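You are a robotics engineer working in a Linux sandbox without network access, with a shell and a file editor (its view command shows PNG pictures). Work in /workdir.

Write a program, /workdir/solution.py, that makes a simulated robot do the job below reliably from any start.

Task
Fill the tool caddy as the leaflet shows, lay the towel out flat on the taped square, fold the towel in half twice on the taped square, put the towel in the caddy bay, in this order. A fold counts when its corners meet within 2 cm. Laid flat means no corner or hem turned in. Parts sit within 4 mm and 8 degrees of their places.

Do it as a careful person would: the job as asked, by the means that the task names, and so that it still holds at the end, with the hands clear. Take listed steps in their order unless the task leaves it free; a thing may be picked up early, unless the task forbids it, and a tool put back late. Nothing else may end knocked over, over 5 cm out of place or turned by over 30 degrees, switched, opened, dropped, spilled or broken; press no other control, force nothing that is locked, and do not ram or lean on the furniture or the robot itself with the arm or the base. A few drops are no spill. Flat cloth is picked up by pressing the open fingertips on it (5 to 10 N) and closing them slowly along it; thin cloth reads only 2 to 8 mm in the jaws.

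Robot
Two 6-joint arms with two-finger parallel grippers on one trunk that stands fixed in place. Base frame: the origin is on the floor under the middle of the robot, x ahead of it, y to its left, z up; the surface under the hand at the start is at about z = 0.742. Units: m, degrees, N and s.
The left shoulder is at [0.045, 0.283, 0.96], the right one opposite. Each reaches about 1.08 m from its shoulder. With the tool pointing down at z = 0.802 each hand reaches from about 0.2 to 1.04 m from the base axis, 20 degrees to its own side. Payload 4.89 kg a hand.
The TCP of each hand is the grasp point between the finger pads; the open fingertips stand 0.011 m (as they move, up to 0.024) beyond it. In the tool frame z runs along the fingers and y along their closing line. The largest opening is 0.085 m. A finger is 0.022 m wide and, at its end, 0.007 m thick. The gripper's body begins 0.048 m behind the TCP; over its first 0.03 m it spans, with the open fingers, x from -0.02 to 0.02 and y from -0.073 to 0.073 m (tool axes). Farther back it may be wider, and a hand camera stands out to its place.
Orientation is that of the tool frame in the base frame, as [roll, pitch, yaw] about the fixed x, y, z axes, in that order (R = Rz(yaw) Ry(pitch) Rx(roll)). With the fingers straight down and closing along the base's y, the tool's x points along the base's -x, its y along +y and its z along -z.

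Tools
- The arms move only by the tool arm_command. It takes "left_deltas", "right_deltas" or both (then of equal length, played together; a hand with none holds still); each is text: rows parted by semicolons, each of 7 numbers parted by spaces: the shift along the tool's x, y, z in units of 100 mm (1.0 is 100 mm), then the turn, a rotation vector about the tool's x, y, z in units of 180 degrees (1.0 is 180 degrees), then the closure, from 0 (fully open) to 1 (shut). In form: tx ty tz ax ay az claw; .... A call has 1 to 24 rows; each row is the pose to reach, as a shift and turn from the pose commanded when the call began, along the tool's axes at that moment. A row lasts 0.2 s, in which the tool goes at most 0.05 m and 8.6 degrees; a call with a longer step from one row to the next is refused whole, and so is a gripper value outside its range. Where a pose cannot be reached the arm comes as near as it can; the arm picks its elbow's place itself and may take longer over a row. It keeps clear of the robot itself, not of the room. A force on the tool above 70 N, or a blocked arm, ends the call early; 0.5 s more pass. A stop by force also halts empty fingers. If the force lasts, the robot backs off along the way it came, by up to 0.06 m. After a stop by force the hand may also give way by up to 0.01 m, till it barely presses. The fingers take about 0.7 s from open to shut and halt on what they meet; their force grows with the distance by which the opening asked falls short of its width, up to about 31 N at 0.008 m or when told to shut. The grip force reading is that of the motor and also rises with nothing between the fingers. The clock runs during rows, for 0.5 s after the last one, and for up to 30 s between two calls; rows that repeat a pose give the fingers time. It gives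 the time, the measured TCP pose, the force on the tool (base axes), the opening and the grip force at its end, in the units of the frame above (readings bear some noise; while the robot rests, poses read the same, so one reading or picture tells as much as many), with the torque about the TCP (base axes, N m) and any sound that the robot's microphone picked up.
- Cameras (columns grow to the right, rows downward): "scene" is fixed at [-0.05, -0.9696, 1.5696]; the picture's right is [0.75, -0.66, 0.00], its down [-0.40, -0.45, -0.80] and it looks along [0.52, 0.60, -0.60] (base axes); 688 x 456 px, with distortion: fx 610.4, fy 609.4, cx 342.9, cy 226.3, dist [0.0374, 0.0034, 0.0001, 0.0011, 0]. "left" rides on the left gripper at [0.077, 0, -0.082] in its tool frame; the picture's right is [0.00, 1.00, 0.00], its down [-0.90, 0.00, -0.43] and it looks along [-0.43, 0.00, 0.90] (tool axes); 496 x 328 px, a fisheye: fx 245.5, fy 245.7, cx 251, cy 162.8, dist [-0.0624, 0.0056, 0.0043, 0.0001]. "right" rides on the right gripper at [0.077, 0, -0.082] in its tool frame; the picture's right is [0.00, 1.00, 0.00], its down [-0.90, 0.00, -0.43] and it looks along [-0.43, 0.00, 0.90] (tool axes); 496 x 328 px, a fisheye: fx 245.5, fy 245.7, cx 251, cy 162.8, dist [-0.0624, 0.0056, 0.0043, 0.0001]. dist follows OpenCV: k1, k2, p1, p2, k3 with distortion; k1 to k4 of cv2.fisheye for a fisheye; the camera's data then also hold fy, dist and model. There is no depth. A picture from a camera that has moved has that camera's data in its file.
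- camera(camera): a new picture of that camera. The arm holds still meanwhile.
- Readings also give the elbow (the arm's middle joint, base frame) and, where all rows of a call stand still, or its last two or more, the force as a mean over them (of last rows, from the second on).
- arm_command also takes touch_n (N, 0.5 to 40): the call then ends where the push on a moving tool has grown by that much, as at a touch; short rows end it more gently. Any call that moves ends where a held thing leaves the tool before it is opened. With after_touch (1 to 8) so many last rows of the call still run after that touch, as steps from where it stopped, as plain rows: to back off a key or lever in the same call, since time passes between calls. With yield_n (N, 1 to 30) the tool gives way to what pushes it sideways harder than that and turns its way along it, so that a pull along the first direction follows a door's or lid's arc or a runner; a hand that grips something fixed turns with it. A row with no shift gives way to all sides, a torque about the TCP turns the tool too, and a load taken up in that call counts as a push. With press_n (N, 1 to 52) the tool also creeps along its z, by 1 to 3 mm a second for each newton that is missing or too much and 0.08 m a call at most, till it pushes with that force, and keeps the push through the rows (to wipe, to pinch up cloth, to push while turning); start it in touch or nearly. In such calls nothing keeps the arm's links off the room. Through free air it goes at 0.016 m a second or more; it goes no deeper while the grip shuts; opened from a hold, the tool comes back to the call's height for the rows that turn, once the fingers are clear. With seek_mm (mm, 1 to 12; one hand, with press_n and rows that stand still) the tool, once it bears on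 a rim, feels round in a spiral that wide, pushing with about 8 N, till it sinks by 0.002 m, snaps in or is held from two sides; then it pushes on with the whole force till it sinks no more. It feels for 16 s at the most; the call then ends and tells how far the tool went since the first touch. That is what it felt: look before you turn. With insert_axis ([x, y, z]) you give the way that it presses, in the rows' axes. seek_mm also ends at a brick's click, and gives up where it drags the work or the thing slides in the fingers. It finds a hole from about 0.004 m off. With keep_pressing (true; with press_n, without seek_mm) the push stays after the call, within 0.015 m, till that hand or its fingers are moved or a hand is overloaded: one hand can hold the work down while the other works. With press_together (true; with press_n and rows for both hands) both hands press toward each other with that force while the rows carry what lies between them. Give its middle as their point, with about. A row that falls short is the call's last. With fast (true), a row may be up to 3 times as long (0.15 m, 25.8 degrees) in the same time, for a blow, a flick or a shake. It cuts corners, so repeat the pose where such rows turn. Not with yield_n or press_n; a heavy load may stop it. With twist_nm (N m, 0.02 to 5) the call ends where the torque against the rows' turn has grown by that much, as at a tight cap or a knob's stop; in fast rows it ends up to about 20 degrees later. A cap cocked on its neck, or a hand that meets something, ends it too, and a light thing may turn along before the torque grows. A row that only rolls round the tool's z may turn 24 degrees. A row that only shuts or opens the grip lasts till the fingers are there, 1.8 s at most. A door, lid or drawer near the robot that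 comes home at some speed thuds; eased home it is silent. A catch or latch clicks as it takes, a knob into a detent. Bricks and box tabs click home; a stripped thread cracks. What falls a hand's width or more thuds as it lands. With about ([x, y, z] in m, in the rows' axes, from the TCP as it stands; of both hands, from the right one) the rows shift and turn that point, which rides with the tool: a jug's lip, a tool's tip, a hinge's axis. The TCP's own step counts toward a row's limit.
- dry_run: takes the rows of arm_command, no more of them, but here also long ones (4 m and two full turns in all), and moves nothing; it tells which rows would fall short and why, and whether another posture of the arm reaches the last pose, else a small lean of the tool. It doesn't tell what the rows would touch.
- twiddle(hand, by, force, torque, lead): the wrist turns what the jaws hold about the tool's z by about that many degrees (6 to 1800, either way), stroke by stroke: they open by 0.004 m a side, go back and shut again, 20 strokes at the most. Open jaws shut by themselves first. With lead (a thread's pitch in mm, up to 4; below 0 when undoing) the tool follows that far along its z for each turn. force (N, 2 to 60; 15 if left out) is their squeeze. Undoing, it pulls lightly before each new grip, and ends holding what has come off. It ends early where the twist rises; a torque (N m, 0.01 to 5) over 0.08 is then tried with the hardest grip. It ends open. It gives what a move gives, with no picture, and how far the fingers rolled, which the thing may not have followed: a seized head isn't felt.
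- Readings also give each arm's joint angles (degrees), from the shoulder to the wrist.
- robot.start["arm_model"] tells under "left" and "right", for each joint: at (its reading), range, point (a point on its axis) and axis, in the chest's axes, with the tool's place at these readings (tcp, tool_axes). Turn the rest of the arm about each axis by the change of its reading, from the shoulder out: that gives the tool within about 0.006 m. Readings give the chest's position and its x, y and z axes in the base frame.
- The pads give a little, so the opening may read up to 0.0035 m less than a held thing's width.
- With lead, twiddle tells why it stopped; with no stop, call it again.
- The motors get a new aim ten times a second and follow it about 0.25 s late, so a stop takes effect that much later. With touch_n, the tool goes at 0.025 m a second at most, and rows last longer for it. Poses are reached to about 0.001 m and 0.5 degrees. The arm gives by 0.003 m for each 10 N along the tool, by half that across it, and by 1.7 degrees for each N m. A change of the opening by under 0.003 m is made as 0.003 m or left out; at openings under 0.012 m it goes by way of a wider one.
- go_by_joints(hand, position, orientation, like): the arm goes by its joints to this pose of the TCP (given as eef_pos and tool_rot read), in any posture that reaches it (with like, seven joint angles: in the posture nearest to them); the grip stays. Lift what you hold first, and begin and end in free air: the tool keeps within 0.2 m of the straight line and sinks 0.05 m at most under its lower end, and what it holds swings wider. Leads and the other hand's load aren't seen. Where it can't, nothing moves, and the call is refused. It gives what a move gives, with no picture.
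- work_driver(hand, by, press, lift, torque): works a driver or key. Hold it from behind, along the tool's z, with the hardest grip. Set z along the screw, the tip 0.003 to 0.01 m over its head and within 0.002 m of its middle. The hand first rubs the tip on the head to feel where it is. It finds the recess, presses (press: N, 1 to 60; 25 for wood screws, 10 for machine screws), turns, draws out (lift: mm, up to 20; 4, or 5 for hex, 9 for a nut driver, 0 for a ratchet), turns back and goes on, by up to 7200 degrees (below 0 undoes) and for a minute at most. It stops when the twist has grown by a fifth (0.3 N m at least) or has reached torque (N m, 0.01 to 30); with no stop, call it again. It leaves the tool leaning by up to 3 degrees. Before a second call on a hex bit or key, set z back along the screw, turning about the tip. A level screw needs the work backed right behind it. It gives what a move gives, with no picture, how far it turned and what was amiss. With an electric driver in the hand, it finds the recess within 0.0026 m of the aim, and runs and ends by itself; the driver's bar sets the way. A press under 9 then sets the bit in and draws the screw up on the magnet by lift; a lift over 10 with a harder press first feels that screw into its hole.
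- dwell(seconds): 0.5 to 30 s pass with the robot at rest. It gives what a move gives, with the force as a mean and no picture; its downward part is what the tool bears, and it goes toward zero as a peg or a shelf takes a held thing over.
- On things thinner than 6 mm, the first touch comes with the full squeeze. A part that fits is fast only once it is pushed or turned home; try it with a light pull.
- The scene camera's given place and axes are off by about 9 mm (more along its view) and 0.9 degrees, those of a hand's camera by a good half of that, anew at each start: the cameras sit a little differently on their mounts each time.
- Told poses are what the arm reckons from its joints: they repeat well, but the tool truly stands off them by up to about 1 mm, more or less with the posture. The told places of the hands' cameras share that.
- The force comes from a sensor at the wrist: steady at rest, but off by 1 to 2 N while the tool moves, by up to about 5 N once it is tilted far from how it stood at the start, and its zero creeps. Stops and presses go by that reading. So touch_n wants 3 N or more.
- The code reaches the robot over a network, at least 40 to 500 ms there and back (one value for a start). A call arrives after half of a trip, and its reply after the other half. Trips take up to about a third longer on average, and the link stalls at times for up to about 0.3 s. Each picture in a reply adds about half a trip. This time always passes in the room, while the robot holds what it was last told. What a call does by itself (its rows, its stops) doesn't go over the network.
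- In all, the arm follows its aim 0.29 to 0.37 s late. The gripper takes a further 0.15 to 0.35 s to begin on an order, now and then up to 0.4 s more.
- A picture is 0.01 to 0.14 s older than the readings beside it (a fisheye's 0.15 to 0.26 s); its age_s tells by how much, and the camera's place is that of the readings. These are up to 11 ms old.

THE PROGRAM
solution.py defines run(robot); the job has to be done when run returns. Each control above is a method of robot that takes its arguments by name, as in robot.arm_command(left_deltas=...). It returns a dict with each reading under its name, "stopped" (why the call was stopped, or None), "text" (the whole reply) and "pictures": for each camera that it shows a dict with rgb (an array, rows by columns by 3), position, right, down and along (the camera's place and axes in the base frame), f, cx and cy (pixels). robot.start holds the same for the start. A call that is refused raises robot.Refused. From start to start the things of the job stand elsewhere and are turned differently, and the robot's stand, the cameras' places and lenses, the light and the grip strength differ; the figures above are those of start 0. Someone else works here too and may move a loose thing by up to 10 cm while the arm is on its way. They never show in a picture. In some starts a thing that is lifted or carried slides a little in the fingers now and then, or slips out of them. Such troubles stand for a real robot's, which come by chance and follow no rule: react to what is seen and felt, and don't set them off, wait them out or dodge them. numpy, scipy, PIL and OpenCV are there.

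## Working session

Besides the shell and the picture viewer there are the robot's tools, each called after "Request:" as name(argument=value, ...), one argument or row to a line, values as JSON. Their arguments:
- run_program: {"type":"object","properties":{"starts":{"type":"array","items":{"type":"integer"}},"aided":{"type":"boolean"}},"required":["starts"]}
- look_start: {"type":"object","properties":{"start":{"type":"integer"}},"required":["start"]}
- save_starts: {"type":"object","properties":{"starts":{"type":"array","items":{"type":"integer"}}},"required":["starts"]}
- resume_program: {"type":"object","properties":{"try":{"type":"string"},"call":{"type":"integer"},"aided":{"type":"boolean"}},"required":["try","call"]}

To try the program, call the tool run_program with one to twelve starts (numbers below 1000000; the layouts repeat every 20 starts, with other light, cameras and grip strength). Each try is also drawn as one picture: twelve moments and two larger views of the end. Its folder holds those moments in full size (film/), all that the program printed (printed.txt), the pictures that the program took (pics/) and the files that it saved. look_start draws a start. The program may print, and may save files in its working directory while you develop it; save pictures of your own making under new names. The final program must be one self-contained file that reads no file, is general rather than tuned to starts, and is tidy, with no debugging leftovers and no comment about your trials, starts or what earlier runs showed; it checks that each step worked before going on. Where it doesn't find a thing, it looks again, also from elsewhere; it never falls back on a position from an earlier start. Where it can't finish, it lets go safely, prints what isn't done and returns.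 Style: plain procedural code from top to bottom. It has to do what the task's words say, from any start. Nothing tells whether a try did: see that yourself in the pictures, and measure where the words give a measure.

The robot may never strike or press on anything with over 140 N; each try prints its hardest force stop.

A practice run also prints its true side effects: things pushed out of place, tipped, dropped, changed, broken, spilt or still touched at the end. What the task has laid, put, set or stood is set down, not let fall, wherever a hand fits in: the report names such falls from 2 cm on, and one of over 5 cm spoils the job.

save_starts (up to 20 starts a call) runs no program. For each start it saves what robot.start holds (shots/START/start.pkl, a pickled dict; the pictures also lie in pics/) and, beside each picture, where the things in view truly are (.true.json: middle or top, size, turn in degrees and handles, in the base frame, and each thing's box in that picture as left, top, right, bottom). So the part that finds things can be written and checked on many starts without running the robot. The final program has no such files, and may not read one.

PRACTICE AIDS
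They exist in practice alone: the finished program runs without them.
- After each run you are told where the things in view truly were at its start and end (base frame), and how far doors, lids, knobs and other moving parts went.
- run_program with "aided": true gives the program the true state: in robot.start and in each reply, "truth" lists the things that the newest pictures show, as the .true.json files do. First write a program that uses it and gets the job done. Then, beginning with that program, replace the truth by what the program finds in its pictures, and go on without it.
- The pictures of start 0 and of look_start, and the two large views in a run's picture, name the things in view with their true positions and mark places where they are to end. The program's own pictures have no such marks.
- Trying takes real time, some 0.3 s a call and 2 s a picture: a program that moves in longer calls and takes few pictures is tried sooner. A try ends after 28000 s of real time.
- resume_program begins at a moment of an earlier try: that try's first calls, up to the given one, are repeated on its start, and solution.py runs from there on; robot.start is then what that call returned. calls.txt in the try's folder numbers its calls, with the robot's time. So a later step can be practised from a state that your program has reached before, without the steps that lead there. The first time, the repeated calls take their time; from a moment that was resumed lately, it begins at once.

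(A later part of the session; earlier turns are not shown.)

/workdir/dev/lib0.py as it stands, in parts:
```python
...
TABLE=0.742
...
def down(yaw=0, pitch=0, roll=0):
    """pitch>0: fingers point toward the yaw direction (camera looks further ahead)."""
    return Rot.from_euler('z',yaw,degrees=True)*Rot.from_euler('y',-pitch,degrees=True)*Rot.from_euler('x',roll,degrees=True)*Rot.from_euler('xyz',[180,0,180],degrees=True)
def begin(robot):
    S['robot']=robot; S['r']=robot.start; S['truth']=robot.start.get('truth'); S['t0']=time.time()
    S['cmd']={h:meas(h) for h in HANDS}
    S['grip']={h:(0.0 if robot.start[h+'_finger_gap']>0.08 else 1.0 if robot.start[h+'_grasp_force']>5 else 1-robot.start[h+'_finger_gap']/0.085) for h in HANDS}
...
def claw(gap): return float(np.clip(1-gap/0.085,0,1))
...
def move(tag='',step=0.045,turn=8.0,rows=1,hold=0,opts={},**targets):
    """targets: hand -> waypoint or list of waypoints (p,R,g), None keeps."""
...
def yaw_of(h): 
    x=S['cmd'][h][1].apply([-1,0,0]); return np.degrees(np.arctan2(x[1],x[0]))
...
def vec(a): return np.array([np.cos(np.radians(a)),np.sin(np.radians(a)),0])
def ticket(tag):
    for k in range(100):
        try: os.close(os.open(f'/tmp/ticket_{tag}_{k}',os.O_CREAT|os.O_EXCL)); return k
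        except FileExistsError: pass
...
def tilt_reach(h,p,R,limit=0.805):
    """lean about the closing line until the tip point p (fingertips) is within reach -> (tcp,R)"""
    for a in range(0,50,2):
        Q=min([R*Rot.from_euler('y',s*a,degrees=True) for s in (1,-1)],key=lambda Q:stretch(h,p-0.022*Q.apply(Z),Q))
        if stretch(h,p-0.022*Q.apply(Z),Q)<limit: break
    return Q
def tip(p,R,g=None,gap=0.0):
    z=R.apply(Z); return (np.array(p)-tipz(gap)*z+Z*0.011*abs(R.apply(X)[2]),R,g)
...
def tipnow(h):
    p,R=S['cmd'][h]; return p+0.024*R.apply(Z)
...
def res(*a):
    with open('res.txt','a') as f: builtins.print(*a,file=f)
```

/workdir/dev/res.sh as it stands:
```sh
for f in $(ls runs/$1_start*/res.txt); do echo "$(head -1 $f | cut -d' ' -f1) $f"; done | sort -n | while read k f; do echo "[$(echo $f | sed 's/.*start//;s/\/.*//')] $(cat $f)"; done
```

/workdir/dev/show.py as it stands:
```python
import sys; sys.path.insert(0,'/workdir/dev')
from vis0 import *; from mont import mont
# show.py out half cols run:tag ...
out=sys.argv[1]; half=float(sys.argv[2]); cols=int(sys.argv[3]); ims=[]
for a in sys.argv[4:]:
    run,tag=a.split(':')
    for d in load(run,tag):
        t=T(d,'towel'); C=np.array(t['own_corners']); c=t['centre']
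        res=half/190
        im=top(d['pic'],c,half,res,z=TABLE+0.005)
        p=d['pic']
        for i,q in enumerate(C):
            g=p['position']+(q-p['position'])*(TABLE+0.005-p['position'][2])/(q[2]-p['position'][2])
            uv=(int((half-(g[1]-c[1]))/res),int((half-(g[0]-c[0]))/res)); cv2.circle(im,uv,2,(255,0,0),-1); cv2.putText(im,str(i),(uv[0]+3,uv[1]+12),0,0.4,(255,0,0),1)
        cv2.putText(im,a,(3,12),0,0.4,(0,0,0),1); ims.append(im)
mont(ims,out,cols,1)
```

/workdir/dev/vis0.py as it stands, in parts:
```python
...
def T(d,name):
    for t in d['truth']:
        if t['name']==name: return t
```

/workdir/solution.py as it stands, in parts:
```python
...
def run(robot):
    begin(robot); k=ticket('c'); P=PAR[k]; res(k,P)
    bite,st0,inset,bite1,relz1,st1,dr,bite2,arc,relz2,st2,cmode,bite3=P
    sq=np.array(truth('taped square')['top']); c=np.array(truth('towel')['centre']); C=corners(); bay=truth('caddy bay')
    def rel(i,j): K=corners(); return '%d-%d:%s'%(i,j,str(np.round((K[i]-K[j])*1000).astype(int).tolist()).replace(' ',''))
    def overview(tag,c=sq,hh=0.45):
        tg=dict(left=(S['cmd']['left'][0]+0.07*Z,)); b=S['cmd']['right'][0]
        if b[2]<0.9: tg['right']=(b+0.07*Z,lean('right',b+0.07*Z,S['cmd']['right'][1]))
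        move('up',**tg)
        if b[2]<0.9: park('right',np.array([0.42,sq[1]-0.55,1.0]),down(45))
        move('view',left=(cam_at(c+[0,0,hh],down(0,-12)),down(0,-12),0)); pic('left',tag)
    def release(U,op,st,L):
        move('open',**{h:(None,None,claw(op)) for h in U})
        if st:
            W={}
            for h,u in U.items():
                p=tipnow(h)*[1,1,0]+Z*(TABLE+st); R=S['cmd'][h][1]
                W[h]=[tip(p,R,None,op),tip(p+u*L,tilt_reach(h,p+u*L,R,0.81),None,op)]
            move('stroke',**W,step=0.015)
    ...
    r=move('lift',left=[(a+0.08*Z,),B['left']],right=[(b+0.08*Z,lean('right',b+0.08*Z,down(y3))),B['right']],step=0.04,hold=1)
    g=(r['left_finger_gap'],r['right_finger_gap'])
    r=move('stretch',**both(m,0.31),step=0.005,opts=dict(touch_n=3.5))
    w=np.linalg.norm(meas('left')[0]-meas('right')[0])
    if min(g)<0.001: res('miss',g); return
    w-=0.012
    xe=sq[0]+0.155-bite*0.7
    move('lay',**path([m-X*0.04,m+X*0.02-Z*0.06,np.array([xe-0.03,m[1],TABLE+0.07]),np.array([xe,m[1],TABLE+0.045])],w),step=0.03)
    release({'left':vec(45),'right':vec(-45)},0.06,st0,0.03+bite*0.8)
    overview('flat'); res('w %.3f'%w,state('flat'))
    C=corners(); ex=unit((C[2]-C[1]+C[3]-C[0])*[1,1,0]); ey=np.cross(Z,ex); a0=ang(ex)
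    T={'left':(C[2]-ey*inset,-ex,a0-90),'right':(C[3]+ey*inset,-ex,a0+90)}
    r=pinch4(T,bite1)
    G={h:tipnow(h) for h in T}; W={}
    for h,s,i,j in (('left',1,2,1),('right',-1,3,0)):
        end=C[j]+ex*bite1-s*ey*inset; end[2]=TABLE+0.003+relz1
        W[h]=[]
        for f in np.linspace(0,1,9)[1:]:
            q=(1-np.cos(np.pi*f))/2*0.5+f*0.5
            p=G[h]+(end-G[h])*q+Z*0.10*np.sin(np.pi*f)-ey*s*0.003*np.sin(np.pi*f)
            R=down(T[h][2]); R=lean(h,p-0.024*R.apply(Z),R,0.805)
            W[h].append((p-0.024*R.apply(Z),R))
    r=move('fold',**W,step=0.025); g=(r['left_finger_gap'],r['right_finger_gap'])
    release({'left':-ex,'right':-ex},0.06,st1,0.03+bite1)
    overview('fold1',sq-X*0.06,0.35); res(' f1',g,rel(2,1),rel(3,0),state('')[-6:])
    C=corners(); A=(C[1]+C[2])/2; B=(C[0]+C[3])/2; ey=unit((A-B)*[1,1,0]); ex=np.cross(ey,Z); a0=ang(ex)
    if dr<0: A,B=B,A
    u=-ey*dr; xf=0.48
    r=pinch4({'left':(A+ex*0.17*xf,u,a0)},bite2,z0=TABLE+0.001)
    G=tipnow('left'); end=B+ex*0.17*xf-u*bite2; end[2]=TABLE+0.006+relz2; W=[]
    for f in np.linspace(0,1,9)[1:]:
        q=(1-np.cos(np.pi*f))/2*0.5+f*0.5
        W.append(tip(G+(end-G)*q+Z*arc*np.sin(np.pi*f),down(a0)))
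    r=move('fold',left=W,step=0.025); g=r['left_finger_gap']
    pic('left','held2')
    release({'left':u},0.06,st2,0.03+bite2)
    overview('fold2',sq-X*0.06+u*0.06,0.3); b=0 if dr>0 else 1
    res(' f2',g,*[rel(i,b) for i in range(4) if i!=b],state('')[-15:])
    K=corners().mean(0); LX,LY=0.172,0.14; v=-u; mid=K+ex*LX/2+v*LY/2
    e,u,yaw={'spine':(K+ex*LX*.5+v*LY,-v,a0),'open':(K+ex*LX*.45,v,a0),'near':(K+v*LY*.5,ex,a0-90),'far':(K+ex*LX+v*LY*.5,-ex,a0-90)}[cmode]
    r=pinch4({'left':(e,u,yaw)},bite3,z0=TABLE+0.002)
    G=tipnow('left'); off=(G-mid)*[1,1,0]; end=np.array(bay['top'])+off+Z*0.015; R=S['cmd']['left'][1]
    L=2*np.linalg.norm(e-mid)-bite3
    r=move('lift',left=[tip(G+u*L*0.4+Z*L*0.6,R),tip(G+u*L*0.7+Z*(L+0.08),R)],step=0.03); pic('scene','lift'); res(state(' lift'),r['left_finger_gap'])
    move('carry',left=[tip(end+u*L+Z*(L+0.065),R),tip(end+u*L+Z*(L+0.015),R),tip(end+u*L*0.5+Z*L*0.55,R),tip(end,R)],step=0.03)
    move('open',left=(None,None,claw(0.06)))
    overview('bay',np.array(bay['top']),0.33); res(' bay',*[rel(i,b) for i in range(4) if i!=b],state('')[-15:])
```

```bash
cd /workdir; bash dev/res.sh 010
```

```text
[161] 0 (0.038, 0, 0.018, 0.035, 0.02, 0, 1, 0.04, 0.085, 0.015, 0, 'far', 0.05)
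w 0.257 flat 01:292 12:342 23:283 03:340 02:452 13:439 open 0.98 top 14
 f1 (0.0023, 0.0023) 2-1:[51,4,4] 3-0:[43,6,4] top 18
 f2 0.0033 1-0:[9,70,11] 2-0:[69,58,21] 3-0:[41,7,4] pen 0.22 top 31
 lift 01:71 12:63 23:61 03:41 02:93 13:71 open 0.23 top 34 0.0003
 bay 1-0:[11,70,12] 2-0:[72,56,21] 3-0:[41,6,4] pen 0.23 top 34
[101] 1 (0.038, 0.004, 0.035, 0.035, 0.02, 0.005, 1, 0.04, 0.085, 0.015, 0.007, 'spine', 0.05)
w 0.256 flat 01:292 12:351 23:287 03:352 02:459 13:451 open 0.99 top 8
 f1 (0.0024, 0.0024) 2-1:[-3,1,10] 3-0:[10,1,16] top 17
 f2 0.0069 1-0:[10,-25,5] 2-0:[6,-26,0] 3-0:[0,1,2] pen 0.28 top 19
 lift 01:29 12:16 23:31 03:15 02:30 13:22 open 0.09 top 199 0.0064
 bay 1-0:[9,-37,8] 2-0:[17,-36,1] 3-0:[3,-1,13] pen 0.24 top 38
[141] 2 (0.038, 0.004, 0.05, 0.035, 0.02, 0.005, -1, 0.04, 0.12, 0.015, 0.007, 'open', 0.05)
w 0.257 flat 01:290 12:348 23:289 03:350 02:457 13:449 open 0.98 top 9
 f1 (0.0029, 0.0024) 2-1:[4,-2,14] 3-0:[18,-2,17] top 19
 f2 0.0059 0-1:[-7,-6,29] 2-1:[-4,0,6] 3-1:[11,2,3] pen 0.26 top 30
 lift 01:40 12:19 23:6 03:27 02:24 13:20 open 0.09 top 215 0.0053
 bay 0-1:[-22,-11,22] 2-1:[0,3,2] 3-1:[4,-6,3] pen 0.25 top 36
[81] 3 (0.038, 0.002, 0.05, 0.045, 0.02, 0.005, -1, 0.05, 0.12, 0.015, 0.007, 'near', 0.05)
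w 0.261 flat 01:291 12:352 23:292 03:349 02:462 13:449 open 0.99 top 11
 f1 (0.0113, 0.0021) 2-1:[58,0,3] 3-0:[79,3,7] top 20
 f2 0.0099 0-1:[100,-114,16] 2-1:[57,23,4] 3-1:[104,-33,43] pen 0.24 top 51
 lift 01:89 12:59 23:52 03:142 02:112 13:91 open 0.12 top 243 0.0069
 bay 0-1:[23,-60,17] 2-1:[15,34,2] 3-1:[28,78,0] pen 0.16 top 60
[121] 4 (0.05, 0, 0.035, 0.035, 0.03, 0, 1, 0.05, 0.085, 0.03, 0, 'far', 0.06)
w 0.252 flat 01:291 12:342 23:278 03:326 02:453 13:424 open 0.98 top 20
 f1 (0.0028, 0.0035) 2-1:[28,-5,4] 3-0:[54,-3,2] top 16
 f2 0.0032 1-0:[78,88,5] 2-0:[79,59,18] 3-0:[49,-3,4] pen 0.21 top 33
 lift 01:117 12:31 23:69 03:50 02:99 13:95 open 0.21 top 33 0.0
 bay 1-0:[78,88,5] 2-0:[78,59,17] 3-0:[50,-3,4] pen 0.21 top 33
[61] 5 (0.05, 0.004, 0.018, 0.035, 0.02, 0.005, 1, 0.05, 0.12, 0.015, 0.007, 'spine', 0.06)
w 0.250 flat 01:288 12:332 23:282 03:329 02:445 13:428 open 0.98 top 16
 f1 (0.0036, 0.0036) 2-1:[21,0,3] 3-0:[57,3,4] top 20
 f2 0.0036 1-0:[107,65,5] 2-0:[101,39,12] 3-0:[57,-4,5] pen 0.20 top 42
 lift 01:125 12:27 23:62 03:56 02:108 13:86 open 0.20 top 41 0.0
 bay 1-0:[110,61,6] 2-0:[102,35,12] 3-0:[56,-7,5] pen 0.20 top 41
[1] 6 (0.05, 0.004, 0.05, 0.035, 0.01, 0.005, -1, 0.04, 0.085, 0.005, 0.007, 'open', 0.06)
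w 0.255 flat 01:290 12:347 23:281 03:325 02:459 13:422 open 0.99 top 16
 f1 (0.0024, 0.0033) 2-1:[26,5,2] 3-0:[61,9,2] top 27
 f2 0.0033 0-1:[-9,-16,7] 2-1:[25,7,2] 3-1:[65,5,4] pen 0.22 top 28
 lift 01:76 12:31 23:35 03:80 02:57 13:43 open 0.10 top 197 0.0063
 bay 0-1:[-72,-7,0] 2-1:[-47,27,3] 3-1:[-1,8,11] pen 0.20 top 40
[41] 7 (0.05, 0.002, 0.035, 0.045, 0.02, 0.003, -1, 0.05, 0.085, 0.015, 0.005, 'near', 0.06)
w 0.252 flat 01:287 12:355 23:292 03:335 02:465 13:435 open 0.98 top 17
 f1 (0.0024, 0.0029) 2-1:[24,-7,4] 3-0:[75,-6,3] top 24
 f2 0.0036 0-1:[-11,-59,7] 2-1:[-15,-14,2] 3-1:[56,9,33] pen 0.24 top 39
 lift 01:54 12:18 23:62 03:76 02:43 13:49 open 0.12 top 236 0.006
 bay 0-1:[-57,-6,0] 2-1:[-50,37,0] 3-1:[31,53,2] pen 0.24 top 38
[201] 8 (0.062, 0, 0.05, 0.035, 0.03, 0, 1, 0.04, 0.12, 0.03, 0, 'far', 0.04)
w 0.237 flat 01:292 12:320 23:284 03:333 02:449 13:421 open 0.93 top 18
 f1 (0.0023, 0.0027) 2-1:[53,2,2] 3-0:[18,19,17] top 34
 f2 0.0051 1-0:[16,80,19] 2-0:[33,-13,33] 3-0:[21,15,11] pen 0.20 top 35
 lift 01:82 12:95 23:36 03:27 02:46 13:65 open 0.20 top 35 0.0
 bay 1-0:[11,80,18] 2-0:[32,-12,32] 3-0:[20,15,11] pen 0.20 top 35
[221] 9 (0.062, 0.004, 0.035, 0.035, 0.02, 0.005, 1, 0.04, 0.06, 0.015, 0.007, 'spine', 0.04)
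w 0.237 flat 01:290 12:324 23:289 03:344 02:443 13:441 open 0.98 top 15
 f1 (0.0028, 0.0032) 2-1:[36,-7,3] 3-0:[54,7,15] top 25
 f2 0.0049 1-0:[14,10,30] 2-0:[35,-11,21] 3-0:[44,-16,15] pen 0.22 top 34
 lift 01:76 12:103 23:15 03:91 02:93 13:108 open 0.11 top 195 0.0018
 bay 1-0:[-72,-32,11] 2-0:[-116,95,-6] 3-0:[-106,72,2] pen 0.14 top 63
[181] 10 (0.062, 0.004, 0.05, 0.045, 0.02, 0.005, -1, 0.04, 0.06, 0.03, 0.007, 'far', 0.05)
w 0.255 flat 01:292 12:301 23:255 03:321 02:416 13:411 open 0.95 top 24
 f1 (0.0024, 0.0032) 2-1:[51,-2,3] 3-0:[46,3,3] top 16
 f2 0.0052 0-1:[25,-88,8] 2-1:[44,4,3] 3-1:[60,-64,29] pen 0.22 top 50
 lift 01:13 12:45 23:12 03:49 02:39 13:56 open 0.22 top 31 0.0
 bay 0-1:[7,-2,11] 2-1:[45,3,3] 3-1:[56,6,7] pen 0.22 top 31
[21] 11 (0.062, 0.002, 0.018, 0.045, 0.02, 0.003, -1, 0.06, 0.085, 0.015, 0.005, 'spine', 0.05)
w 0.237 flat 01:292 12:348 23:289 03:342 02:459 13:444 open 0.99 top 11
 f1 (0.002, 0.0024) 2-1:[15,4,3] 3-0:[63,10,14] top 27
 f2 0.004 0-1:[28,-113,22] 2-1:[5,8,3] 3-1:[49,-70,24] pen 0.20 top 36
 lift 01:119 12:9 23:92 03:47 02:125 13:89 open 0.20 top 36 0.0
 bay 0-1:[34,-112,23] 2-1:[5,8,3] 3-1:[53,-68,23] pen 0.20 top 36
```

```bash
cd /workdir; python3 dev/show.py v/a.png 0.2 4 010_start161:flat 010_start161:fold1 010_start61:flat 010_start61:fold1 010_start101:flat 010_start101:fold1 010_start101:fold2 010_start101:bay 010_start141:flat 010_start141:fold1 010_start141:fold2 010_start141:bay
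```

```text
(no output)
```

View /workdir/v/a.png

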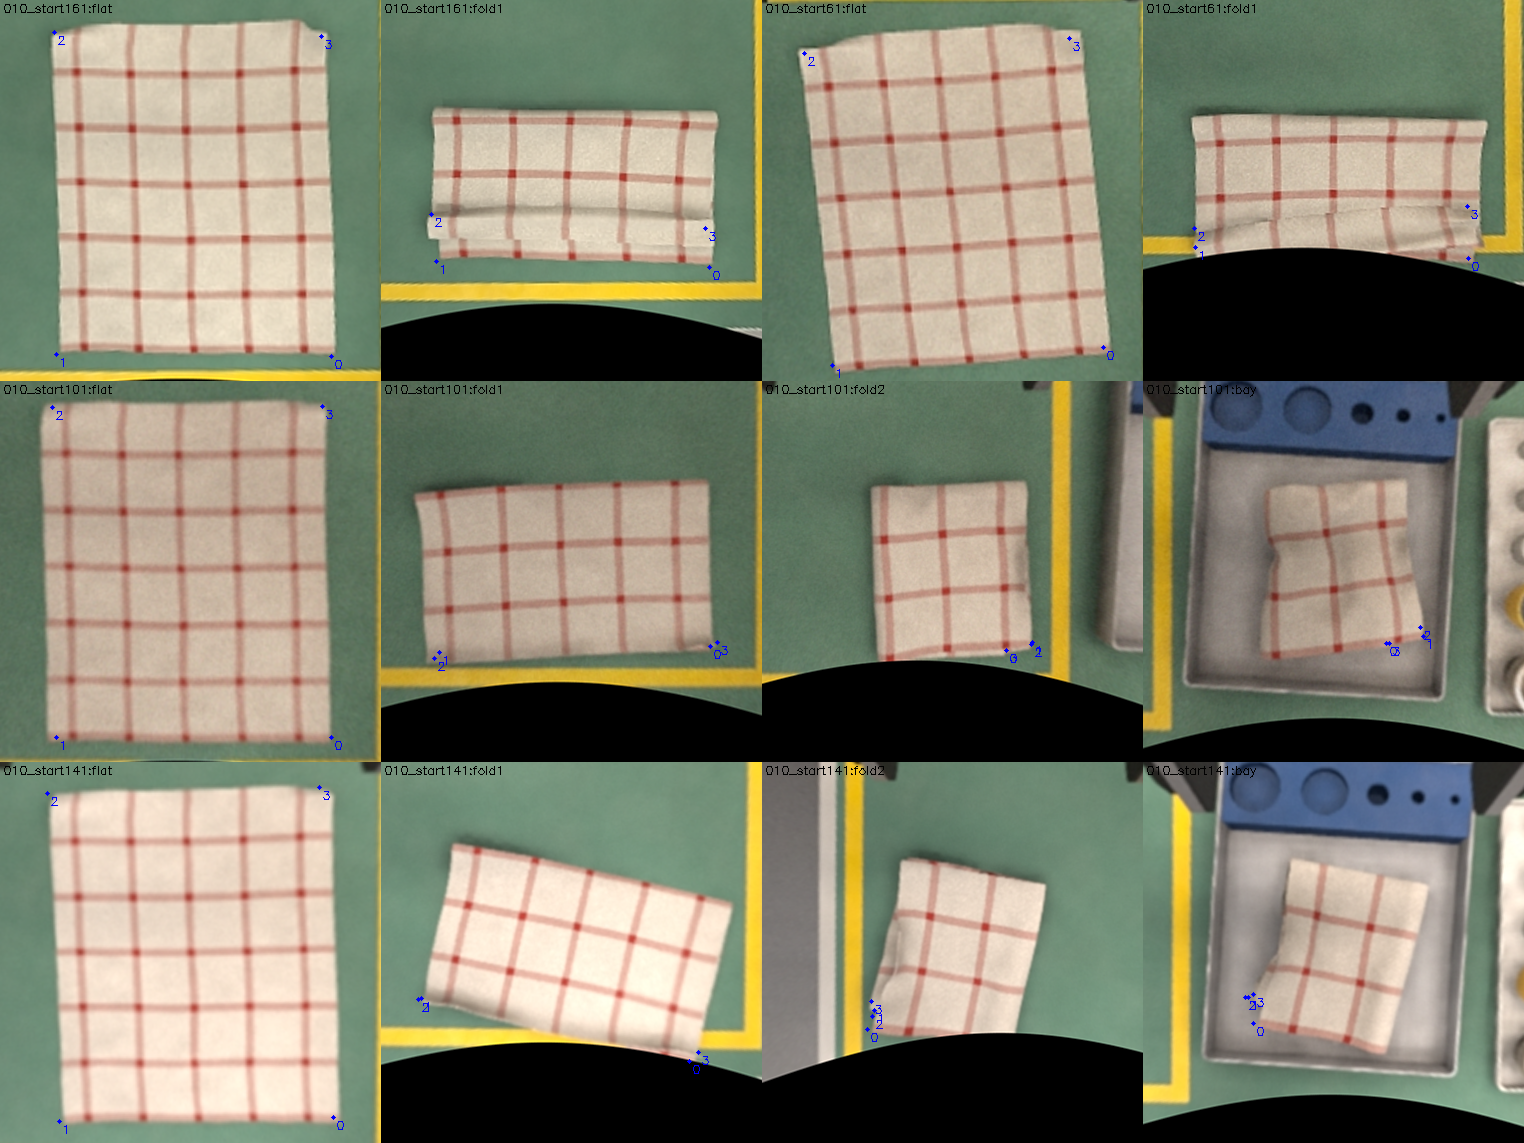

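```bash
cd /workdir
python3 - <<'E'
s=open('solution.py').read()
a=s.index('#  lay:'); b=s.index("    sq=np.array")
s=s[:a]+'''#  lay: bite stroke pat| fold1: inset bite h tilt pat | fold2: dir bite arc h pat | carry: mode bite
PAR=[(0.037,0.005,0, 0.035,0.033,0.008,0,0,  1,0.038,0.11,0.010,0,'spine',0.05),
     (0.037,0.005,5, 0.035,0.033,0.008,0,5,  -1,0.038,0.11,0.010,5,'spine',0.05),
     (0.037,0.005,5, 0.035,0.033,0.012,0,5,  1,0.038,0.11,0.015,5,'open',0.05),
     (0.037,0.005,5, 0.035,0.033,0.018,0,5,  -1,0.038,0.11,0.02,5,'far',0.05),
     (0.037,0.007,5, 0.02,0.033,0.008,0,5,  1,0.038,0.085,0.010,5,'far',0.05),
     (0.037,0.007,5, 0.02,0.033,0.012,0,5,  -1,0.038,0.085,0.015,5,'near',0.05),
     (0.037,0.007,0, 0.05,0.033,0.012,0,5,  1,0.034,0.11,0.015,5,'spine',0.045),
     (0.037,0.007,15, 0.035,0.028,0.012,0,15,  -1,0.034,0.11,0.015,15,'open',0.045),
     (0.034,0.005,5, 0.035,0.028,0.008,0,5,  1,0.042,0.11,0.015,5,'spine',0.055),
     (0.034,0.005,15, 0.02,0.028,0.012,0,15,  -1,0.042,0.11,0.012,15,'far',0.055),
     (0.034,0.007,5, 0.035,0.033,0.012,20,5,  1,0.038,0.13,0.012,5,'near',0.045),
     (0.034,0.003,5, 0.05,0.028,0.012,20,5,  -1,0.038,0.13,0.012,5,'spine',0.05)]
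def run(robot):
    begin(robot); k=ticket('d'); P=PAR[k]; res(k,P)
    bite,st0,pat0,inset,bite1,h1,tilt,pat1,dr,bite2,arc,h2,pat2,cmode,bite3=P
'''+s[b:]
a=s.index('    def release'); b=s.index("    u2=vec")
s=s[:a]+'''    def release(U,h0,bite,pat,z0=TABLE,op=0.055):
        P0={h:tipnow(h)*[1,1,0]+Z*z0 for h in U}
        def at(h,d,z,g):
            p=P0[h]+U[h]*(d+g/2)+Z*z; return tip(p,tilt_reach(h,p,down(yaw_of(h)),0.81),claw(g),g)
        move('open',**{h:(None,None,claw(0.015)) for h in U})
        W={h:[at(h,-0.005,h0,op),at(h,bite,h0,op)] for h in U}
        if pat:
            for h in U: W[h]+=[at(h,bite,h0+0.012,op),at(h,bite/2+0.003,h0+0.012,op),at(h,bite/2+0.003,0.002,op)]
        move('stroke',**W,step=0.008)
        if pat: move('pat',**{h:(None,) for h in U},rows=4,opts=dict(press_n=pat))
'''+s[b:]
s=s.replace("release({'left':vec(45),'right':vec(-45)},0.06,st0,0.03+bite*0.8)","release({'left':vec(45),'right':vec(-45)},st0,bite,pat0)")
s=s.replace("TABLE+0.003+relz1","TABLE+h1").replace("Z*0.10*np.sin","Z*0.125*np.sin").replace("R=down(T[h][2]); R=lean","R=Rot.from_rotvec(-ey*tilt*q,degrees=True)*down(T[h][2]); R=lean")
s=s.replace("release({'left':-ex,'right':-ex},0.06,st1,0.03+bite1)","release({'left':-ex,'right':-ex},h1,bite1,pat1)")
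s=s.replace("TABLE+0.006+relz2","TABLE+h2").replace("release({'left':u},0.06,st2,0.03+bite2)","release({'left':u},h2,bite2,pat2)")
s=s.replace("""    move('open',left=(None,None,claw(0.06)))
    overview('bay'""","""    release({'left':-u},0.012,bite3*0.5,0,z0=0.746,op=0.04)
    overview('bay'""")
s=s.replace("end=np.array(bay['top'])+off+Z*0.015","end=np.array(bay['top'])+off+u*0.02+Z*0.015")
open('solution.py','w').write(s)
E
rm -f /tmp/ticket_d_*; python3 -c "import solution"
```

```text
(no output)
```

Request:
run_program(
  starts=[1,21,41,61,81,101,121,141,161,181,201,221],
  aided=true,
)

```text
start 1: the program ran to its end; ended at 143 s after 62 calls; force stops 0; side effects: none; picture: runs/011_start1/film.png
truly, at the start (base frame, m): tool caddy middle [0.624, -0.077, 0.756], turned -93.0 degrees; agate mortar middle [0.478, -0.285, 0.761], turned -90.0 degrees; brass sieve middle [0.551, -0.286, 0.76], turned -90.0 degrees; agate pestle middle [0.609, -0.286, 0.783], turned -90.0 degrees; powder brush middle [0.66, -0.286, 0.797], turned -90.0 degrees; micro spatula middle [0.711, -0.286, 0.802], turned -90.0 degrees; towel middle [0.535, 0.241, 0.759], its own corners [[0.491, 0.153, 0.743], [0.51, 0.292, 0.751], [0.501, 0.405, 0.743], [0.678, 0.206, 0.743]], 36% lying open; taped square top [0.65, 0.31, 0.742], turned -90.0 degrees; caddy bay top [0.588, -0.075, 0.746], turned -93.0 degrees; white drying tray middle [0.591, -0.286, 0.754], turned -90.0 degrees; grinding kit leaflet middle [0.919, -0.189, 0.875], turned -88.0 degrees
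truly, at the end (base frame, m): tool caddy middle [0.624, -0.077, 0.756], turned -93.0 degrees; agate mortar middle [0.478, -0.285, 0.761], turned -90.0 degrees; brass sieve middle [0.551, -0.286, 0.76], turned -90.0 degrees; agate pestle middle [0.609, -0.286, 0.783], turned -90.0 degrees; powder brush middle [0.66, -0.286, 0.797], turned -90.0 degrees; micro spatula middle [0.711, -0.286, 0.802], turned -90.0 degrees; towel middle [0.577, -0.084, 0.754], its own corners [[0.496, -0.162, 0.747], [0.525, -0.166, 0.756], [0.518, -0.177, 0.747], [0.504, -0.155, 0.767]], 25% lying open; taped square top [0.65, 0.31, 0.742], turned -90.0 degrees; caddy bay top [0.588, -0.075, 0.746], turned -93.0 degrees; white drying tray middle [0.591, -0.286, 0.754], turned -90.0 degrees; grinding kit leaflet middle [0.919, -0.189, 0.875], turned -88.0 degrees

start 21: the program ran to its end; ended at 107 s after 52 calls; force stops 0; side effects: none; picture: runs/011_start21/film.png
truly, at the start (base frame, m): tool caddy middle [0.624, -0.077, 0.756], turned -93.0 degrees; agate mortar middle [0.478, -0.285, 0.761], turned -90.0 degrees; brass sieve middle [0.551, -0.286, 0.76], turned -90.0 degrees; agate pestle middle [0.609, -0.286, 0.783], turned -90.0 degrees; powder brush middle [0.66, -0.286, 0.797], turned -90.0 degrees; micro spatula middle [0.711, -0.286, 0.802], turned -90.0 degrees; towel middle [0.535, 0.241, 0.759], its own corners [[0.491, 0.153, 0.743], [0.51, 0.292, 0.751], [0.501, 0.405, 0.743], [0.678, 0.206, 0.743]], 36% lying open; taped square top [0.65, 0.31, 0.742], turned -90.0 degrees; caddy bay top [0.588, -0.075, 0.746], turned -93.0 degrees; white drying tray middle [0.591, -0.286, 0.754], turned -90.0 degrees; grinding kit leaflet middle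 [0.919, -0.189, 0.875], turned -88.0 degrees
truly, at the end (base frame, m): tool caddy middle [0.624, -0.077, 0.756], turned -93.0 degrees; agate mortar middle [0.478, -0.285, 0.761], turned -90.0 degrees; brass sieve middle [0.551, -0.286, 0.76], turned -90.0 degrees; agate pestle middle [0.609, -0.286, 0.783], turned -90.0 degrees; powder brush middle [0.66, -0.286, 0.797], turned -90.0 degrees; micro spatula middle [0.711, -0.286, 0.802], turned -90.0 degrees; towel middle [0.583, -0.085, 0.759], its own corners [[0.533, -0.137, 0.747], [0.52, -0.156, 0.768], [0.511, -0.126, 0.747], [0.519, -0.114, 0.756]], 24% lying open; taped square top [0.65, 0.31, 0.742], turned -90.0 degrees; caddy bay top [0.588, -0.075, 0.746], turned -93.0 degrees; white drying tray middle [0.591, -0.286, 0.754], turned -90.0 degrees; grinding kit leaflet middle [0.919, -0.189, 0.875], turned -88.0 degrees

start 41: the program ran to its end; ended at 119 s after 53 calls; force stops 0; side effects: none; picture: runs/011_start41/film.png
truly, at the start (base frame, m): tool caddy middle [0.624, -0.077, 0.756], turned -93.0 degrees; agate mortar middle [0.478, -0.285, 0.761], turned -90.0 degrees; brass sieve middle [0.551, -0.286, 0.76], turned -90.0 degrees; agate pestle middle [0.609, -0.286, 0.783], turned -90.0 degrees; powder brush middle [0.66, -0.286, 0.797], turned -90.0 degrees; micro spatula middle [0.711, -0.286, 0.802], turned -90.0 degrees; towel middle [0.535, 0.241, 0.759], its own corners [[0.491, 0.153, 0.743], [0.51, 0.292, 0.751], [0.501, 0.405, 0.743], [0.678, 0.206, 0.743]], 36% lying open; taped square top [0.65, 0.31, 0.742], turned -90.0 degrees; caddy bay top [0.588, -0.075, 0.746], turned -93.0 degrees; white drying tray middle [0.591, -0.286, 0.754],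 turned -90.0 degrees; grinding kit leaflet middle [0.919, -0.189, 0.875], turned -88.0 degrees
truly, at the end (base frame, m): tool caddy middle [0.624, -0.077, 0.756], turned -93.0 degrees; agate mortar middle [0.478, -0.285, 0.761], turned -90.0 degrees; brass sieve middle [0.551, -0.286, 0.76], turned -90.0 degrees; agate pestle middle [0.609, -0.286, 0.783], turned -90.0 degrees; powder brush middle [0.66, -0.286, 0.797], turned -90.0 degrees; micro spatula middle [0.711, -0.286, 0.802], turned -90.0 degrees; towel middle [0.596, -0.071, 0.753], its own corners [[0.511, -0.12, 0.747], [0.585, -0.067, 0.754], [0.523, -0.162, 0.747], [0.534, -0.121, 0.749]], 27% lying open; taped square top [0.65, 0.31, 0.742], turned -90.0 degrees; caddy bay top [0.588, -0.075, 0.746], turned -93.0 degrees; white drying tray middle [0.591, -0.286, 0.754], turned -90.0 degrees; grinding kit leaflet middle [0.919, -0.189, 0.875], turned -88.0 degrees

start 61: the program ran to its end; ended at 113 s after 53 calls; force stops 0; side effects: none; picture: runs/011_start61/film.png
truly, at the start (base frame, m): tool caddy middle [0.624, -0.077, 0.756], turned -93.0 degrees; agate mortar middle [0.478, -0.285, 0.761], turned -90.0 degrees; brass sieve middle [0.551, -0.286, 0.76], turned -90.0 degrees; agate pestle middle [0.609, -0.286, 0.783], turned -90.0 degrees; powder brush middle [0.66, -0.286, 0.797], turned -90.0 degrees; micro spatula middle [0.711, -0.286, 0.802], turned -90.0 degrees; towel middle [0.535, 0.241, 0.759], its own corners [[0.491, 0.153, 0.743], [0.51, 0.292, 0.751], [0.501, 0.405, 0.743], [0.678, 0.206, 0.743]], 36% lying open; taped square top [0.65, 0.31, 0.742], turned -90.0 degrees; caddy bay top [0.588, -0.075, 0.746], turned -93.0 degrees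; white drying tray middle [0.591, -0.286, 0.754], turned -90.0 degrees; grinding kit leaflet middle [0.919, -0.189, 0.875], turned -88.0 degrees
truly, at the end (base frame, m): tool caddy middle [0.624, -0.077, 0.756], turned -93.0 degrees; agate mortar middle [0.478, -0.285, 0.761], turned -90.0 degrees; brass sieve middle [0.551, -0.286, 0.76], turned -90.0 degrees; agate pestle middle [0.609, -0.286, 0.783], turned -90.0 degrees; powder brush middle [0.66, -0.286, 0.797], turned -90.0 degrees; micro spatula middle [0.711, -0.286, 0.802], turned -90.0 degrees; towel middle [0.585, -0.049, 0.754], its own corners [[0.507, 0.006, 0.757], [0.516, -0.001, 0.747], [0.503, 0.033, 0.747], [0.507, 0.028, 0.75]], 26% lying open; taped square top [0.65, 0.31, 0.742], turned -90.0 degrees; caddy bay top [0.588, -0.075, 0.746], turned -93.0 degrees; white drying tray middle [0.591, -0.286, 0.754], turned -90.0 degrees; grinding kit leaflet middle [0.919, -0.189, 0.875], turned -88.0 degrees

start 81: the program ran to its end; ended at 142 s after 62 calls; force stops 0; side effects: none; picture: runs/011_start81/film.png
truly, at the start (base frame, m): tool caddy middle [0.624, -0.077, 0.756], turned -93.0 degrees; agate mortar middle [0.478, -0.285, 0.761], turned -90.0 degrees; brass sieve middle [0.551, -0.286, 0.76], turned -90.0 degrees; agate pestle middle [0.609, -0.286, 0.783], turned -90.0 degrees; powder brush middle [0.66, -0.286, 0.797], turned -90.0 degrees; micro spatula middle [0.711, -0.286, 0.802], turned -90.0 degrees; towel middle [0.535, 0.241, 0.759], its own corners [[0.491, 0.153, 0.743], [0.51, 0.292, 0.751], [0.501, 0.405, 0.743], [0.678, 0.206, 0.743]], 36% lying open; taped square top [0.65, 0.31, 0.742], turned -90.0 degrees; caddy bay top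 [0.588, -0.075, 0.746], turned -93.0 degrees; white drying tray middle [0.591, -0.286, 0.754], turned -90.0 degrees
truly, at the end (base frame, m): tool caddy middle [0.624, -0.077, 0.756], turned -93.0 degrees; agate mortar middle [0.478, -0.285, 0.761], turned -90.0 degrees; brass sieve middle [0.551, -0.286, 0.76], turned -90.0 degrees; agate pestle middle [0.609, -0.286, 0.783], turned -90.0 degrees; powder brush middle [0.66, -0.286, 0.797], turned -90.0 degrees; micro spatula middle [0.711, -0.286, 0.802], turned -90.0 degrees; towel middle [0.579, -0.079, 0.754], its own corners [[0.503, -0.007, 0.756], [0.512, -0.019, 0.747], [0.5, -0.009, 0.749], [0.495, 0.0, 0.747]], 25% lying open; taped square top [0.65, 0.31, 0.742], turned -90.0 degrees; caddy bay top [0.588, -0.075, 0.746], turned -93.0 degrees; white drying tray middle [0.591, -0.286, 0.754], turned -90.0 degrees; grinding kit leaflet middle [0.919, -0.189, 0.875], turned -88.0 degrees

start 101: the program ran to its end; ended at 122 s after 54 calls; force stops 0; side effects: none; picture: runs/011_start101/film.png
truly, at the start (base frame, m): tool caddy middle [0.624, -0.077, 0.756], turned -93.0 degrees; agate mortar middle [0.478, -0.285, 0.761], turned -90.0 degrees; brass sieve middle [0.551, -0.286, 0.76], turned -90.0 degrees; agate pestle middle [0.609, -0.286, 0.783], turned -90.0 degrees; powder brush middle [0.66, -0.286, 0.797], turned -90.0 degrees; micro spatula middle [0.711, -0.286, 0.802], turned -90.0 degrees; towel middle [0.535, 0.241, 0.759], its own corners [[0.491, 0.153, 0.743], [0.51, 0.292, 0.751], [0.501, 0.405, 0.743], [0.678, 0.206, 0.743]], 36% lying open; taped square top [0.65, 0.31, 0.742], turned -90.0 degrees; caddy bay top [0.588, -0.075, 0.746], turned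 -93.0 degrees; white drying tray middle [0.591, -0.286, 0.754], turned -90.0 degrees; grinding kit leaflet middle [0.919, -0.189, 0.875], turned -88.0 degrees
truly, at the end (base frame, m): tool caddy middle [0.624, -0.077, 0.756], turned -93.0 degrees; agate mortar middle [0.478, -0.285, 0.761], turned -90.0 degrees; brass sieve middle [0.551, -0.286, 0.76], turned -90.0 degrees; agate pestle middle [0.609, -0.286, 0.783], turned -90.0 degrees; powder brush middle [0.66, -0.286, 0.797], turned -90.0 degrees; micro spatula middle [0.711, -0.286, 0.802], turned -90.0 degrees; towel middle [0.573, -0.087, 0.754], its own corners [[0.522, -0.02, 0.767], [0.507, -0.009, 0.747], [0.499, 0.023, 0.751], [0.582, -0.056, 0.749]], 28% lying open; taped square top [0.65, 0.31, 0.742], turned -90.0 degrees; caddy bay top [0.588, -0.075, 0.746], turned -93.0 degrees; white drying tray middle [0.591, -0.286, 0.754], turned -90.0 degrees; grinding kit leaflet middle [0.919, -0.189, 0.875], turned -88.0 degrees

start 121: the program ran to its end; ended at 117 s after 59 calls; force stops 0; side effects: none; picture: runs/011_start121/film.png
truly, at the start (base frame, m): tool caddy middle [0.624, -0.077, 0.756], turned -93.0 degrees; agate mortar middle [0.478, -0.285, 0.761], turned -90.0 degrees; brass sieve middle [0.551, -0.285, 0.76], turned -90.0 degrees; agate pestle middle [0.609, -0.286, 0.783], turned -90.0 degrees; powder brush middle [0.66, -0.286, 0.797], turned -90.0 degrees; micro spatula middle [0.711, -0.286, 0.802], turned -90.0 degrees; towel middle [0.535, 0.241, 0.759], its own corners [[0.491, 0.153, 0.743], [0.51, 0.293, 0.751], [0.5, 0.406, 0.743], [0.678, 0.207, 0.743]], 36% lying open; taped square top [0.65, 0.31, 0.742], turned -90.0 degrees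; caddy bay top [0.588, -0.075, 0.746], turned -93.0 degrees; white drying tray middle [0.591, -0.286, 0.754], turned -90.0 degrees; grinding kit leaflet middle [0.919, -0.188, 0.875], turned -88.0 degrees
truly, at the end (base frame, m): tool caddy middle [0.624, -0.077, 0.756], turned -93.0 degrees; agate mortar middle [0.478, -0.285, 0.761], turned -90.0 degrees; brass sieve middle [0.551, -0.285, 0.76], turned -90.0 degrees; agate pestle middle [0.609, -0.286, 0.783], turned -90.0 degrees; powder brush middle [0.66, -0.286, 0.797], turned -90.0 degrees; micro spatula middle [0.711, -0.286, 0.802], turned -90.0 degrees; towel middle [0.56, -0.059, 0.754], its own corners [[0.484, -0.121, 0.747], [0.477, -0.102, 0.758], [0.483, -0.139, 0.747], [0.471, -0.115, 0.754]], 25% lying open; taped square top [0.65, 0.31, 0.742], turned -90.0 degrees; caddy bay top [0.588, -0.075, 0.746], turned -93.0 degrees; white drying tray middle [0.591, -0.286, 0.754], turned -90.0 degrees; grinding kit leaflet middle [0.919, -0.188, 0.875], turned -88.0 degrees

start 141: the program ran to its end; ended at 130 s after 62 calls; force stops 0; side effects: none; picture: runs/011_start141/film.png
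truly, at the start (base frame, m): tool caddy middle [0.624, -0.077, 0.756], turned -93.0 degrees; agate mortar middle [0.478, -0.285, 0.761], turned -90.0 degrees; brass sieve middle [0.551, -0.286, 0.76], turned -90.0 degrees; agate pestle middle [0.609, -0.286, 0.783], turned -90.0 degrees; powder brush middle [0.66, -0.286, 0.797], turned -90.0 degrees; micro spatula middle [0.711, -0.286, 0.802], turned -90.0 degrees; towel middle [0.535, 0.241, 0.759], its own corners [[0.491, 0.153, 0.743], [0.51, 0.292, 0.751], [0.501, 0.405, 0.743], [0.678, 0.206, 0.743]], 36% lying open; taped square top [0.65, 0.31, 0.742], turned -90.0 degrees; caddy bay top [0.588, -0.075, 0.746], turned -93.0 degrees; white drying tray middle [0.591, -0.286, 0.754], turned -90.0 degrees; grinding kit leaflet middle [0.919, -0.189, 0.875], turned -88.0 degrees
truly, at the end (base frame, m): tool caddy middle [0.624, -0.077, 0.756], turned -93.0 degrees; agate mortar middle [0.478, -0.285, 0.761], turned -90.0 degrees; brass sieve middle [0.551, -0.286, 0.76], turned -90.0 degrees; agate pestle middle [0.609, -0.286, 0.783], turned -90.0 degrees; powder brush middle [0.66, -0.286, 0.797], turned -90.0 degrees; micro spatula middle [0.711, -0.286, 0.802], turned -90.0 degrees; towel middle [0.579, -0.067, 0.759], its own corners [[0.488, -0.002, 0.747], [0.54, -0.039, 0.747], [0.517, -0.021, 0.747], [0.537, 0.006, 0.747]], 21% lying open; taped square top [0.65, 0.31, 0.742], turned -90.0 degrees; caddy bay top [0.588, -0.075, 0.746], turned -93.0 degrees; white drying tray middle [0.591, -0.286, 0.754], turned -90.0 degrees; grinding kit leaflet middle [0.919, -0.189, 0.875], turned -88.0 degrees

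start 161: the program ran to its end; ended at 125 s after 62 calls; force stops 0; side effects: none; picture: runs/011_start161/film.png
truly, at the start (base frame, m): tool caddy middle [0.624, -0.077, 0.756], turned -93.0 degrees; agate mortar middle [0.478, -0.285, 0.761], turned -90.0 degrees; brass sieve middle [0.551, -0.286, 0.76], turned -90.0 degrees; agate pestle middle [0.609, -0.286, 0.783], turned -90.0 degrees; powder brush middle [0.66, -0.286, 0.797], turned -90.0 degrees; micro spatula middle [0.711, -0.286, 0.802], turned -90.0 degrees; towel middle [0.535, 0.241, 0.759], its own corners [[0.491, 0.153, 0.743], [0.51, 0.292, 0.751], [0.501, 0.405, 0.743], [0.678, 0.206, 0.743]], 36% lying open; taped square top [0.65, 0.31, 0.742], turned -90.0 degrees; caddy bay top [0.588, -0.075, 0.746], turned -93.0 degrees; white drying tray middle [0.591, -0.286, 0.754], turned -90.0 degrees; grinding kit leaflet middle [0.919, -0.189, 0.875], turned -88.0 degrees
truly, at the end (base frame, m): tool caddy middle [0.624, -0.077, 0.756], turned -93.0 degrees; agate mortar middle [0.478, -0.285, 0.761], turned -90.0 degrees; brass sieve middle [0.551, -0.286, 0.76], turned -90.0 degrees; agate pestle middle [0.609, -0.286, 0.783], turned -90.0 degrees; powder brush middle [0.66, -0.286, 0.797], turned -90.0 degrees; micro spatula middle [0.711, -0.286, 0.802], turned -90.0 degrees; towel middle [0.588, -0.067, 0.752], its own corners [[0.519, -0.137, 0.747], [0.506, -0.139, 0.756], [0.523, -0.157, 0.747], [0.509, -0.133, 0.749]], 26% lying open; taped square top [0.65, 0.31, 0.742], turned -90.0 degrees; caddy bay top [0.588, -0.075, 0.746], turned -93.0 degrees; white drying tray middle [0.591, -0.286, 0.754], turned -90.0 degrees; grinding kit leaflet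 middle [0.919, -0.189, 0.875], turned -88.0 degrees

start 181: the program ran to its end; ended at 109 s after 59 calls; force stops 0; side effects: none; picture: runs/011_start181/film.png
truly, at the start (base frame, m): tool caddy middle [0.624, -0.077, 0.756], turned -93.0 degrees; agate mortar middle [0.478, -0.285, 0.761], turned -90.0 degrees; brass sieve middle [0.551, -0.286, 0.76], turned -90.0 degrees; agate pestle middle [0.609, -0.286, 0.783], turned -90.0 degrees; powder brush middle [0.66, -0.286, 0.797], turned -90.0 degrees; micro spatula middle [0.711, -0.286, 0.802], turned -90.0 degrees; towel middle [0.535, 0.241, 0.759], its own corners [[0.491, 0.153, 0.743], [0.51, 0.292, 0.751], [0.501, 0.405, 0.743], [0.678, 0.206, 0.743]], 36% lying open; taped square top [0.65, 0.31, 0.742], turned -90.0 degrees; caddy bay top [0.588, -0.075, 0.746], turned -93.0 degrees; white drying tray middle [0.591, -0.286, 0.754], turned -90.0 degrees; grinding kit leaflet middle [0.919, -0.189, 0.875], turned -88.0 degrees
truly, at the end (base frame, m): tool caddy middle [0.624, -0.077, 0.756], turned -93.0 degrees; agate mortar middle [0.478, -0.285, 0.761], turned -90.0 degrees; brass sieve middle [0.551, -0.286, 0.76], turned -90.0 degrees; agate pestle middle [0.609, -0.286, 0.783], turned -90.0 degrees; powder brush middle [0.66, -0.286, 0.797], turned -90.0 degrees; micro spatula middle [0.711, -0.286, 0.802], turned -90.0 degrees; towel middle [0.603, -0.105, 0.762], its own corners [[0.532, -0.153, 0.747], [0.515, -0.148, 0.747], [0.655, -0.058, 0.747], [0.608, -0.032, 0.747]], 19% lying open; taped square top [0.65, 0.31, 0.742], turned -90.0 degrees; caddy bay top [0.588, -0.075, 0.746], turned -93.0 degrees; white drying tray middle [0.591, -0.286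, 0.754], turned -90.0 degrees; grinding kit leaflet middle [0.919, -0.189, 0.875], turned -88.0 degrees

start 201: the program ran to its end; ended at 119 s after 51 calls; force stops 0; side effects: none; picture: runs/011_start201/film.png
truly, at the start (base frame, m): tool caddy middle [0.624, -0.077, 0.756], turned -93.0 degrees; agate mortar middle [0.478, -0.285, 0.761], turned -90.0 degrees; brass sieve middle [0.551, -0.286, 0.76], turned -90.0 degrees; agate pestle middle [0.609, -0.286, 0.783], turned -90.0 degrees; powder brush middle [0.66, -0.286, 0.797], turned -90.0 degrees; micro spatula middle [0.711, -0.286, 0.802], turned -90.0 degrees; towel middle [0.535, 0.241, 0.759], its own corners [[0.491, 0.153, 0.743], [0.51, 0.292, 0.751], [0.501, 0.405, 0.743], [0.678, 0.206, 0.743]], 36% lying open; taped square top [0.65, 0.31, 0.742], turned -90.0 degrees; caddy bay top [0.588, -0.075, 0.746], turned -93.0 degrees; white drying tray middle [0.591, -0.286, 0.754], turned -90.0 degrees; grinding kit leaflet middle [0.919, -0.189, 0.875], turned -88.0 degrees
truly, at the end (base frame, m): tool caddy middle [0.624, -0.077, 0.756], turned -93.0 degrees; agate mortar middle [0.478, -0.285, 0.761], turned -90.0 degrees; brass sieve middle [0.551, -0.286, 0.76], turned -90.0 degrees; agate pestle middle [0.609, -0.286, 0.783], turned -90.0 degrees; powder brush middle [0.66, -0.286, 0.797], turned -90.0 degrees; micro spatula middle [0.711, -0.286, 0.802], turned -90.0 degrees; towel middle [0.561, -0.078, 0.752], its own corners [[0.495, 0.01, 0.759], [0.482, -0.029, 0.747], [0.482, -0.017, 0.748], [0.515, -0.013, 0.747]], 27% lying open; taped square top [0.65, 0.31, 0.742], turned -90.0 degrees; caddy bay top [0.588, -0.075, 0.746], turned -93.0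 degrees; white drying tray middle [0.591, -0.286, 0.754], turned -90.0 degrees; grinding kit leaflet middle [0.919, -0.189, 0.875], turned -88.0 degrees

start 221: the program ran to its end; ended at 28 s after 11 calls; force stops 0; side effects: gk towel is still touched; picture: runs/011_start221/film.png
truly, at the start (base frame, m): tool caddy middle [0.624, -0.077, 0.756], turned -93.0 degrees; agate mortar middle [0.478, -0.285, 0.761], turned -90.0 degrees; brass sieve middle [0.551, -0.286, 0.76], turned -90.0 degrees; agate pestle middle [0.609, -0.286, 0.783], turned -90.0 degrees; powder brush middle [0.66, -0.286, 0.797], turned -90.0 degrees; micro spatula middle [0.711, -0.286, 0.802], turned -90.0 degrees; towel middle [0.535, 0.241, 0.759], its own corners [[0.491, 0.153, 0.743], [0.51, 0.292, 0.751], [0.501, 0.405, 0.743], [0.678, 0.206, 0.743]], 36% lying open; taped square top [0.65, 0.31, 0.742], turned -90.0 degrees; caddy bay top [0.588, -0.075, 0.746], turned -93.0 degrees; white drying tray middle [0.591, -0.286, 0.754], turned -90.0 degrees
truly, at the end (base frame, m): tool caddy middle [0.624, -0.077, 0.756], turned -93.0 degrees; agate mortar middle [0.478, -0.285, 0.761], turned -90.0 degrees; brass sieve middle [0.551, -0.286, 0.76], turned -90.0 degrees; agate pestle middle [0.609, -0.286, 0.783], turned -90.0 degrees; powder brush middle [0.66, -0.286, 0.797], turned -90.0 degrees; micro spatula middle [0.711, -0.286, 0.802], turned -90.0 degrees; towel middle [0.503, 0.433, 0.885], its own corners [[0.526, 0.293, 0.743], [0.459, 0.535, 0.783], [0.502, 0.453, 1.098], [0.548, 0.425, 0.841]], 17% lying open; taped square top [0.65, 0.31, 0.742], turned -90.0 degrees; caddy bay top [0.588, -0.075, 0.746], turned -93.0 degrees
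```

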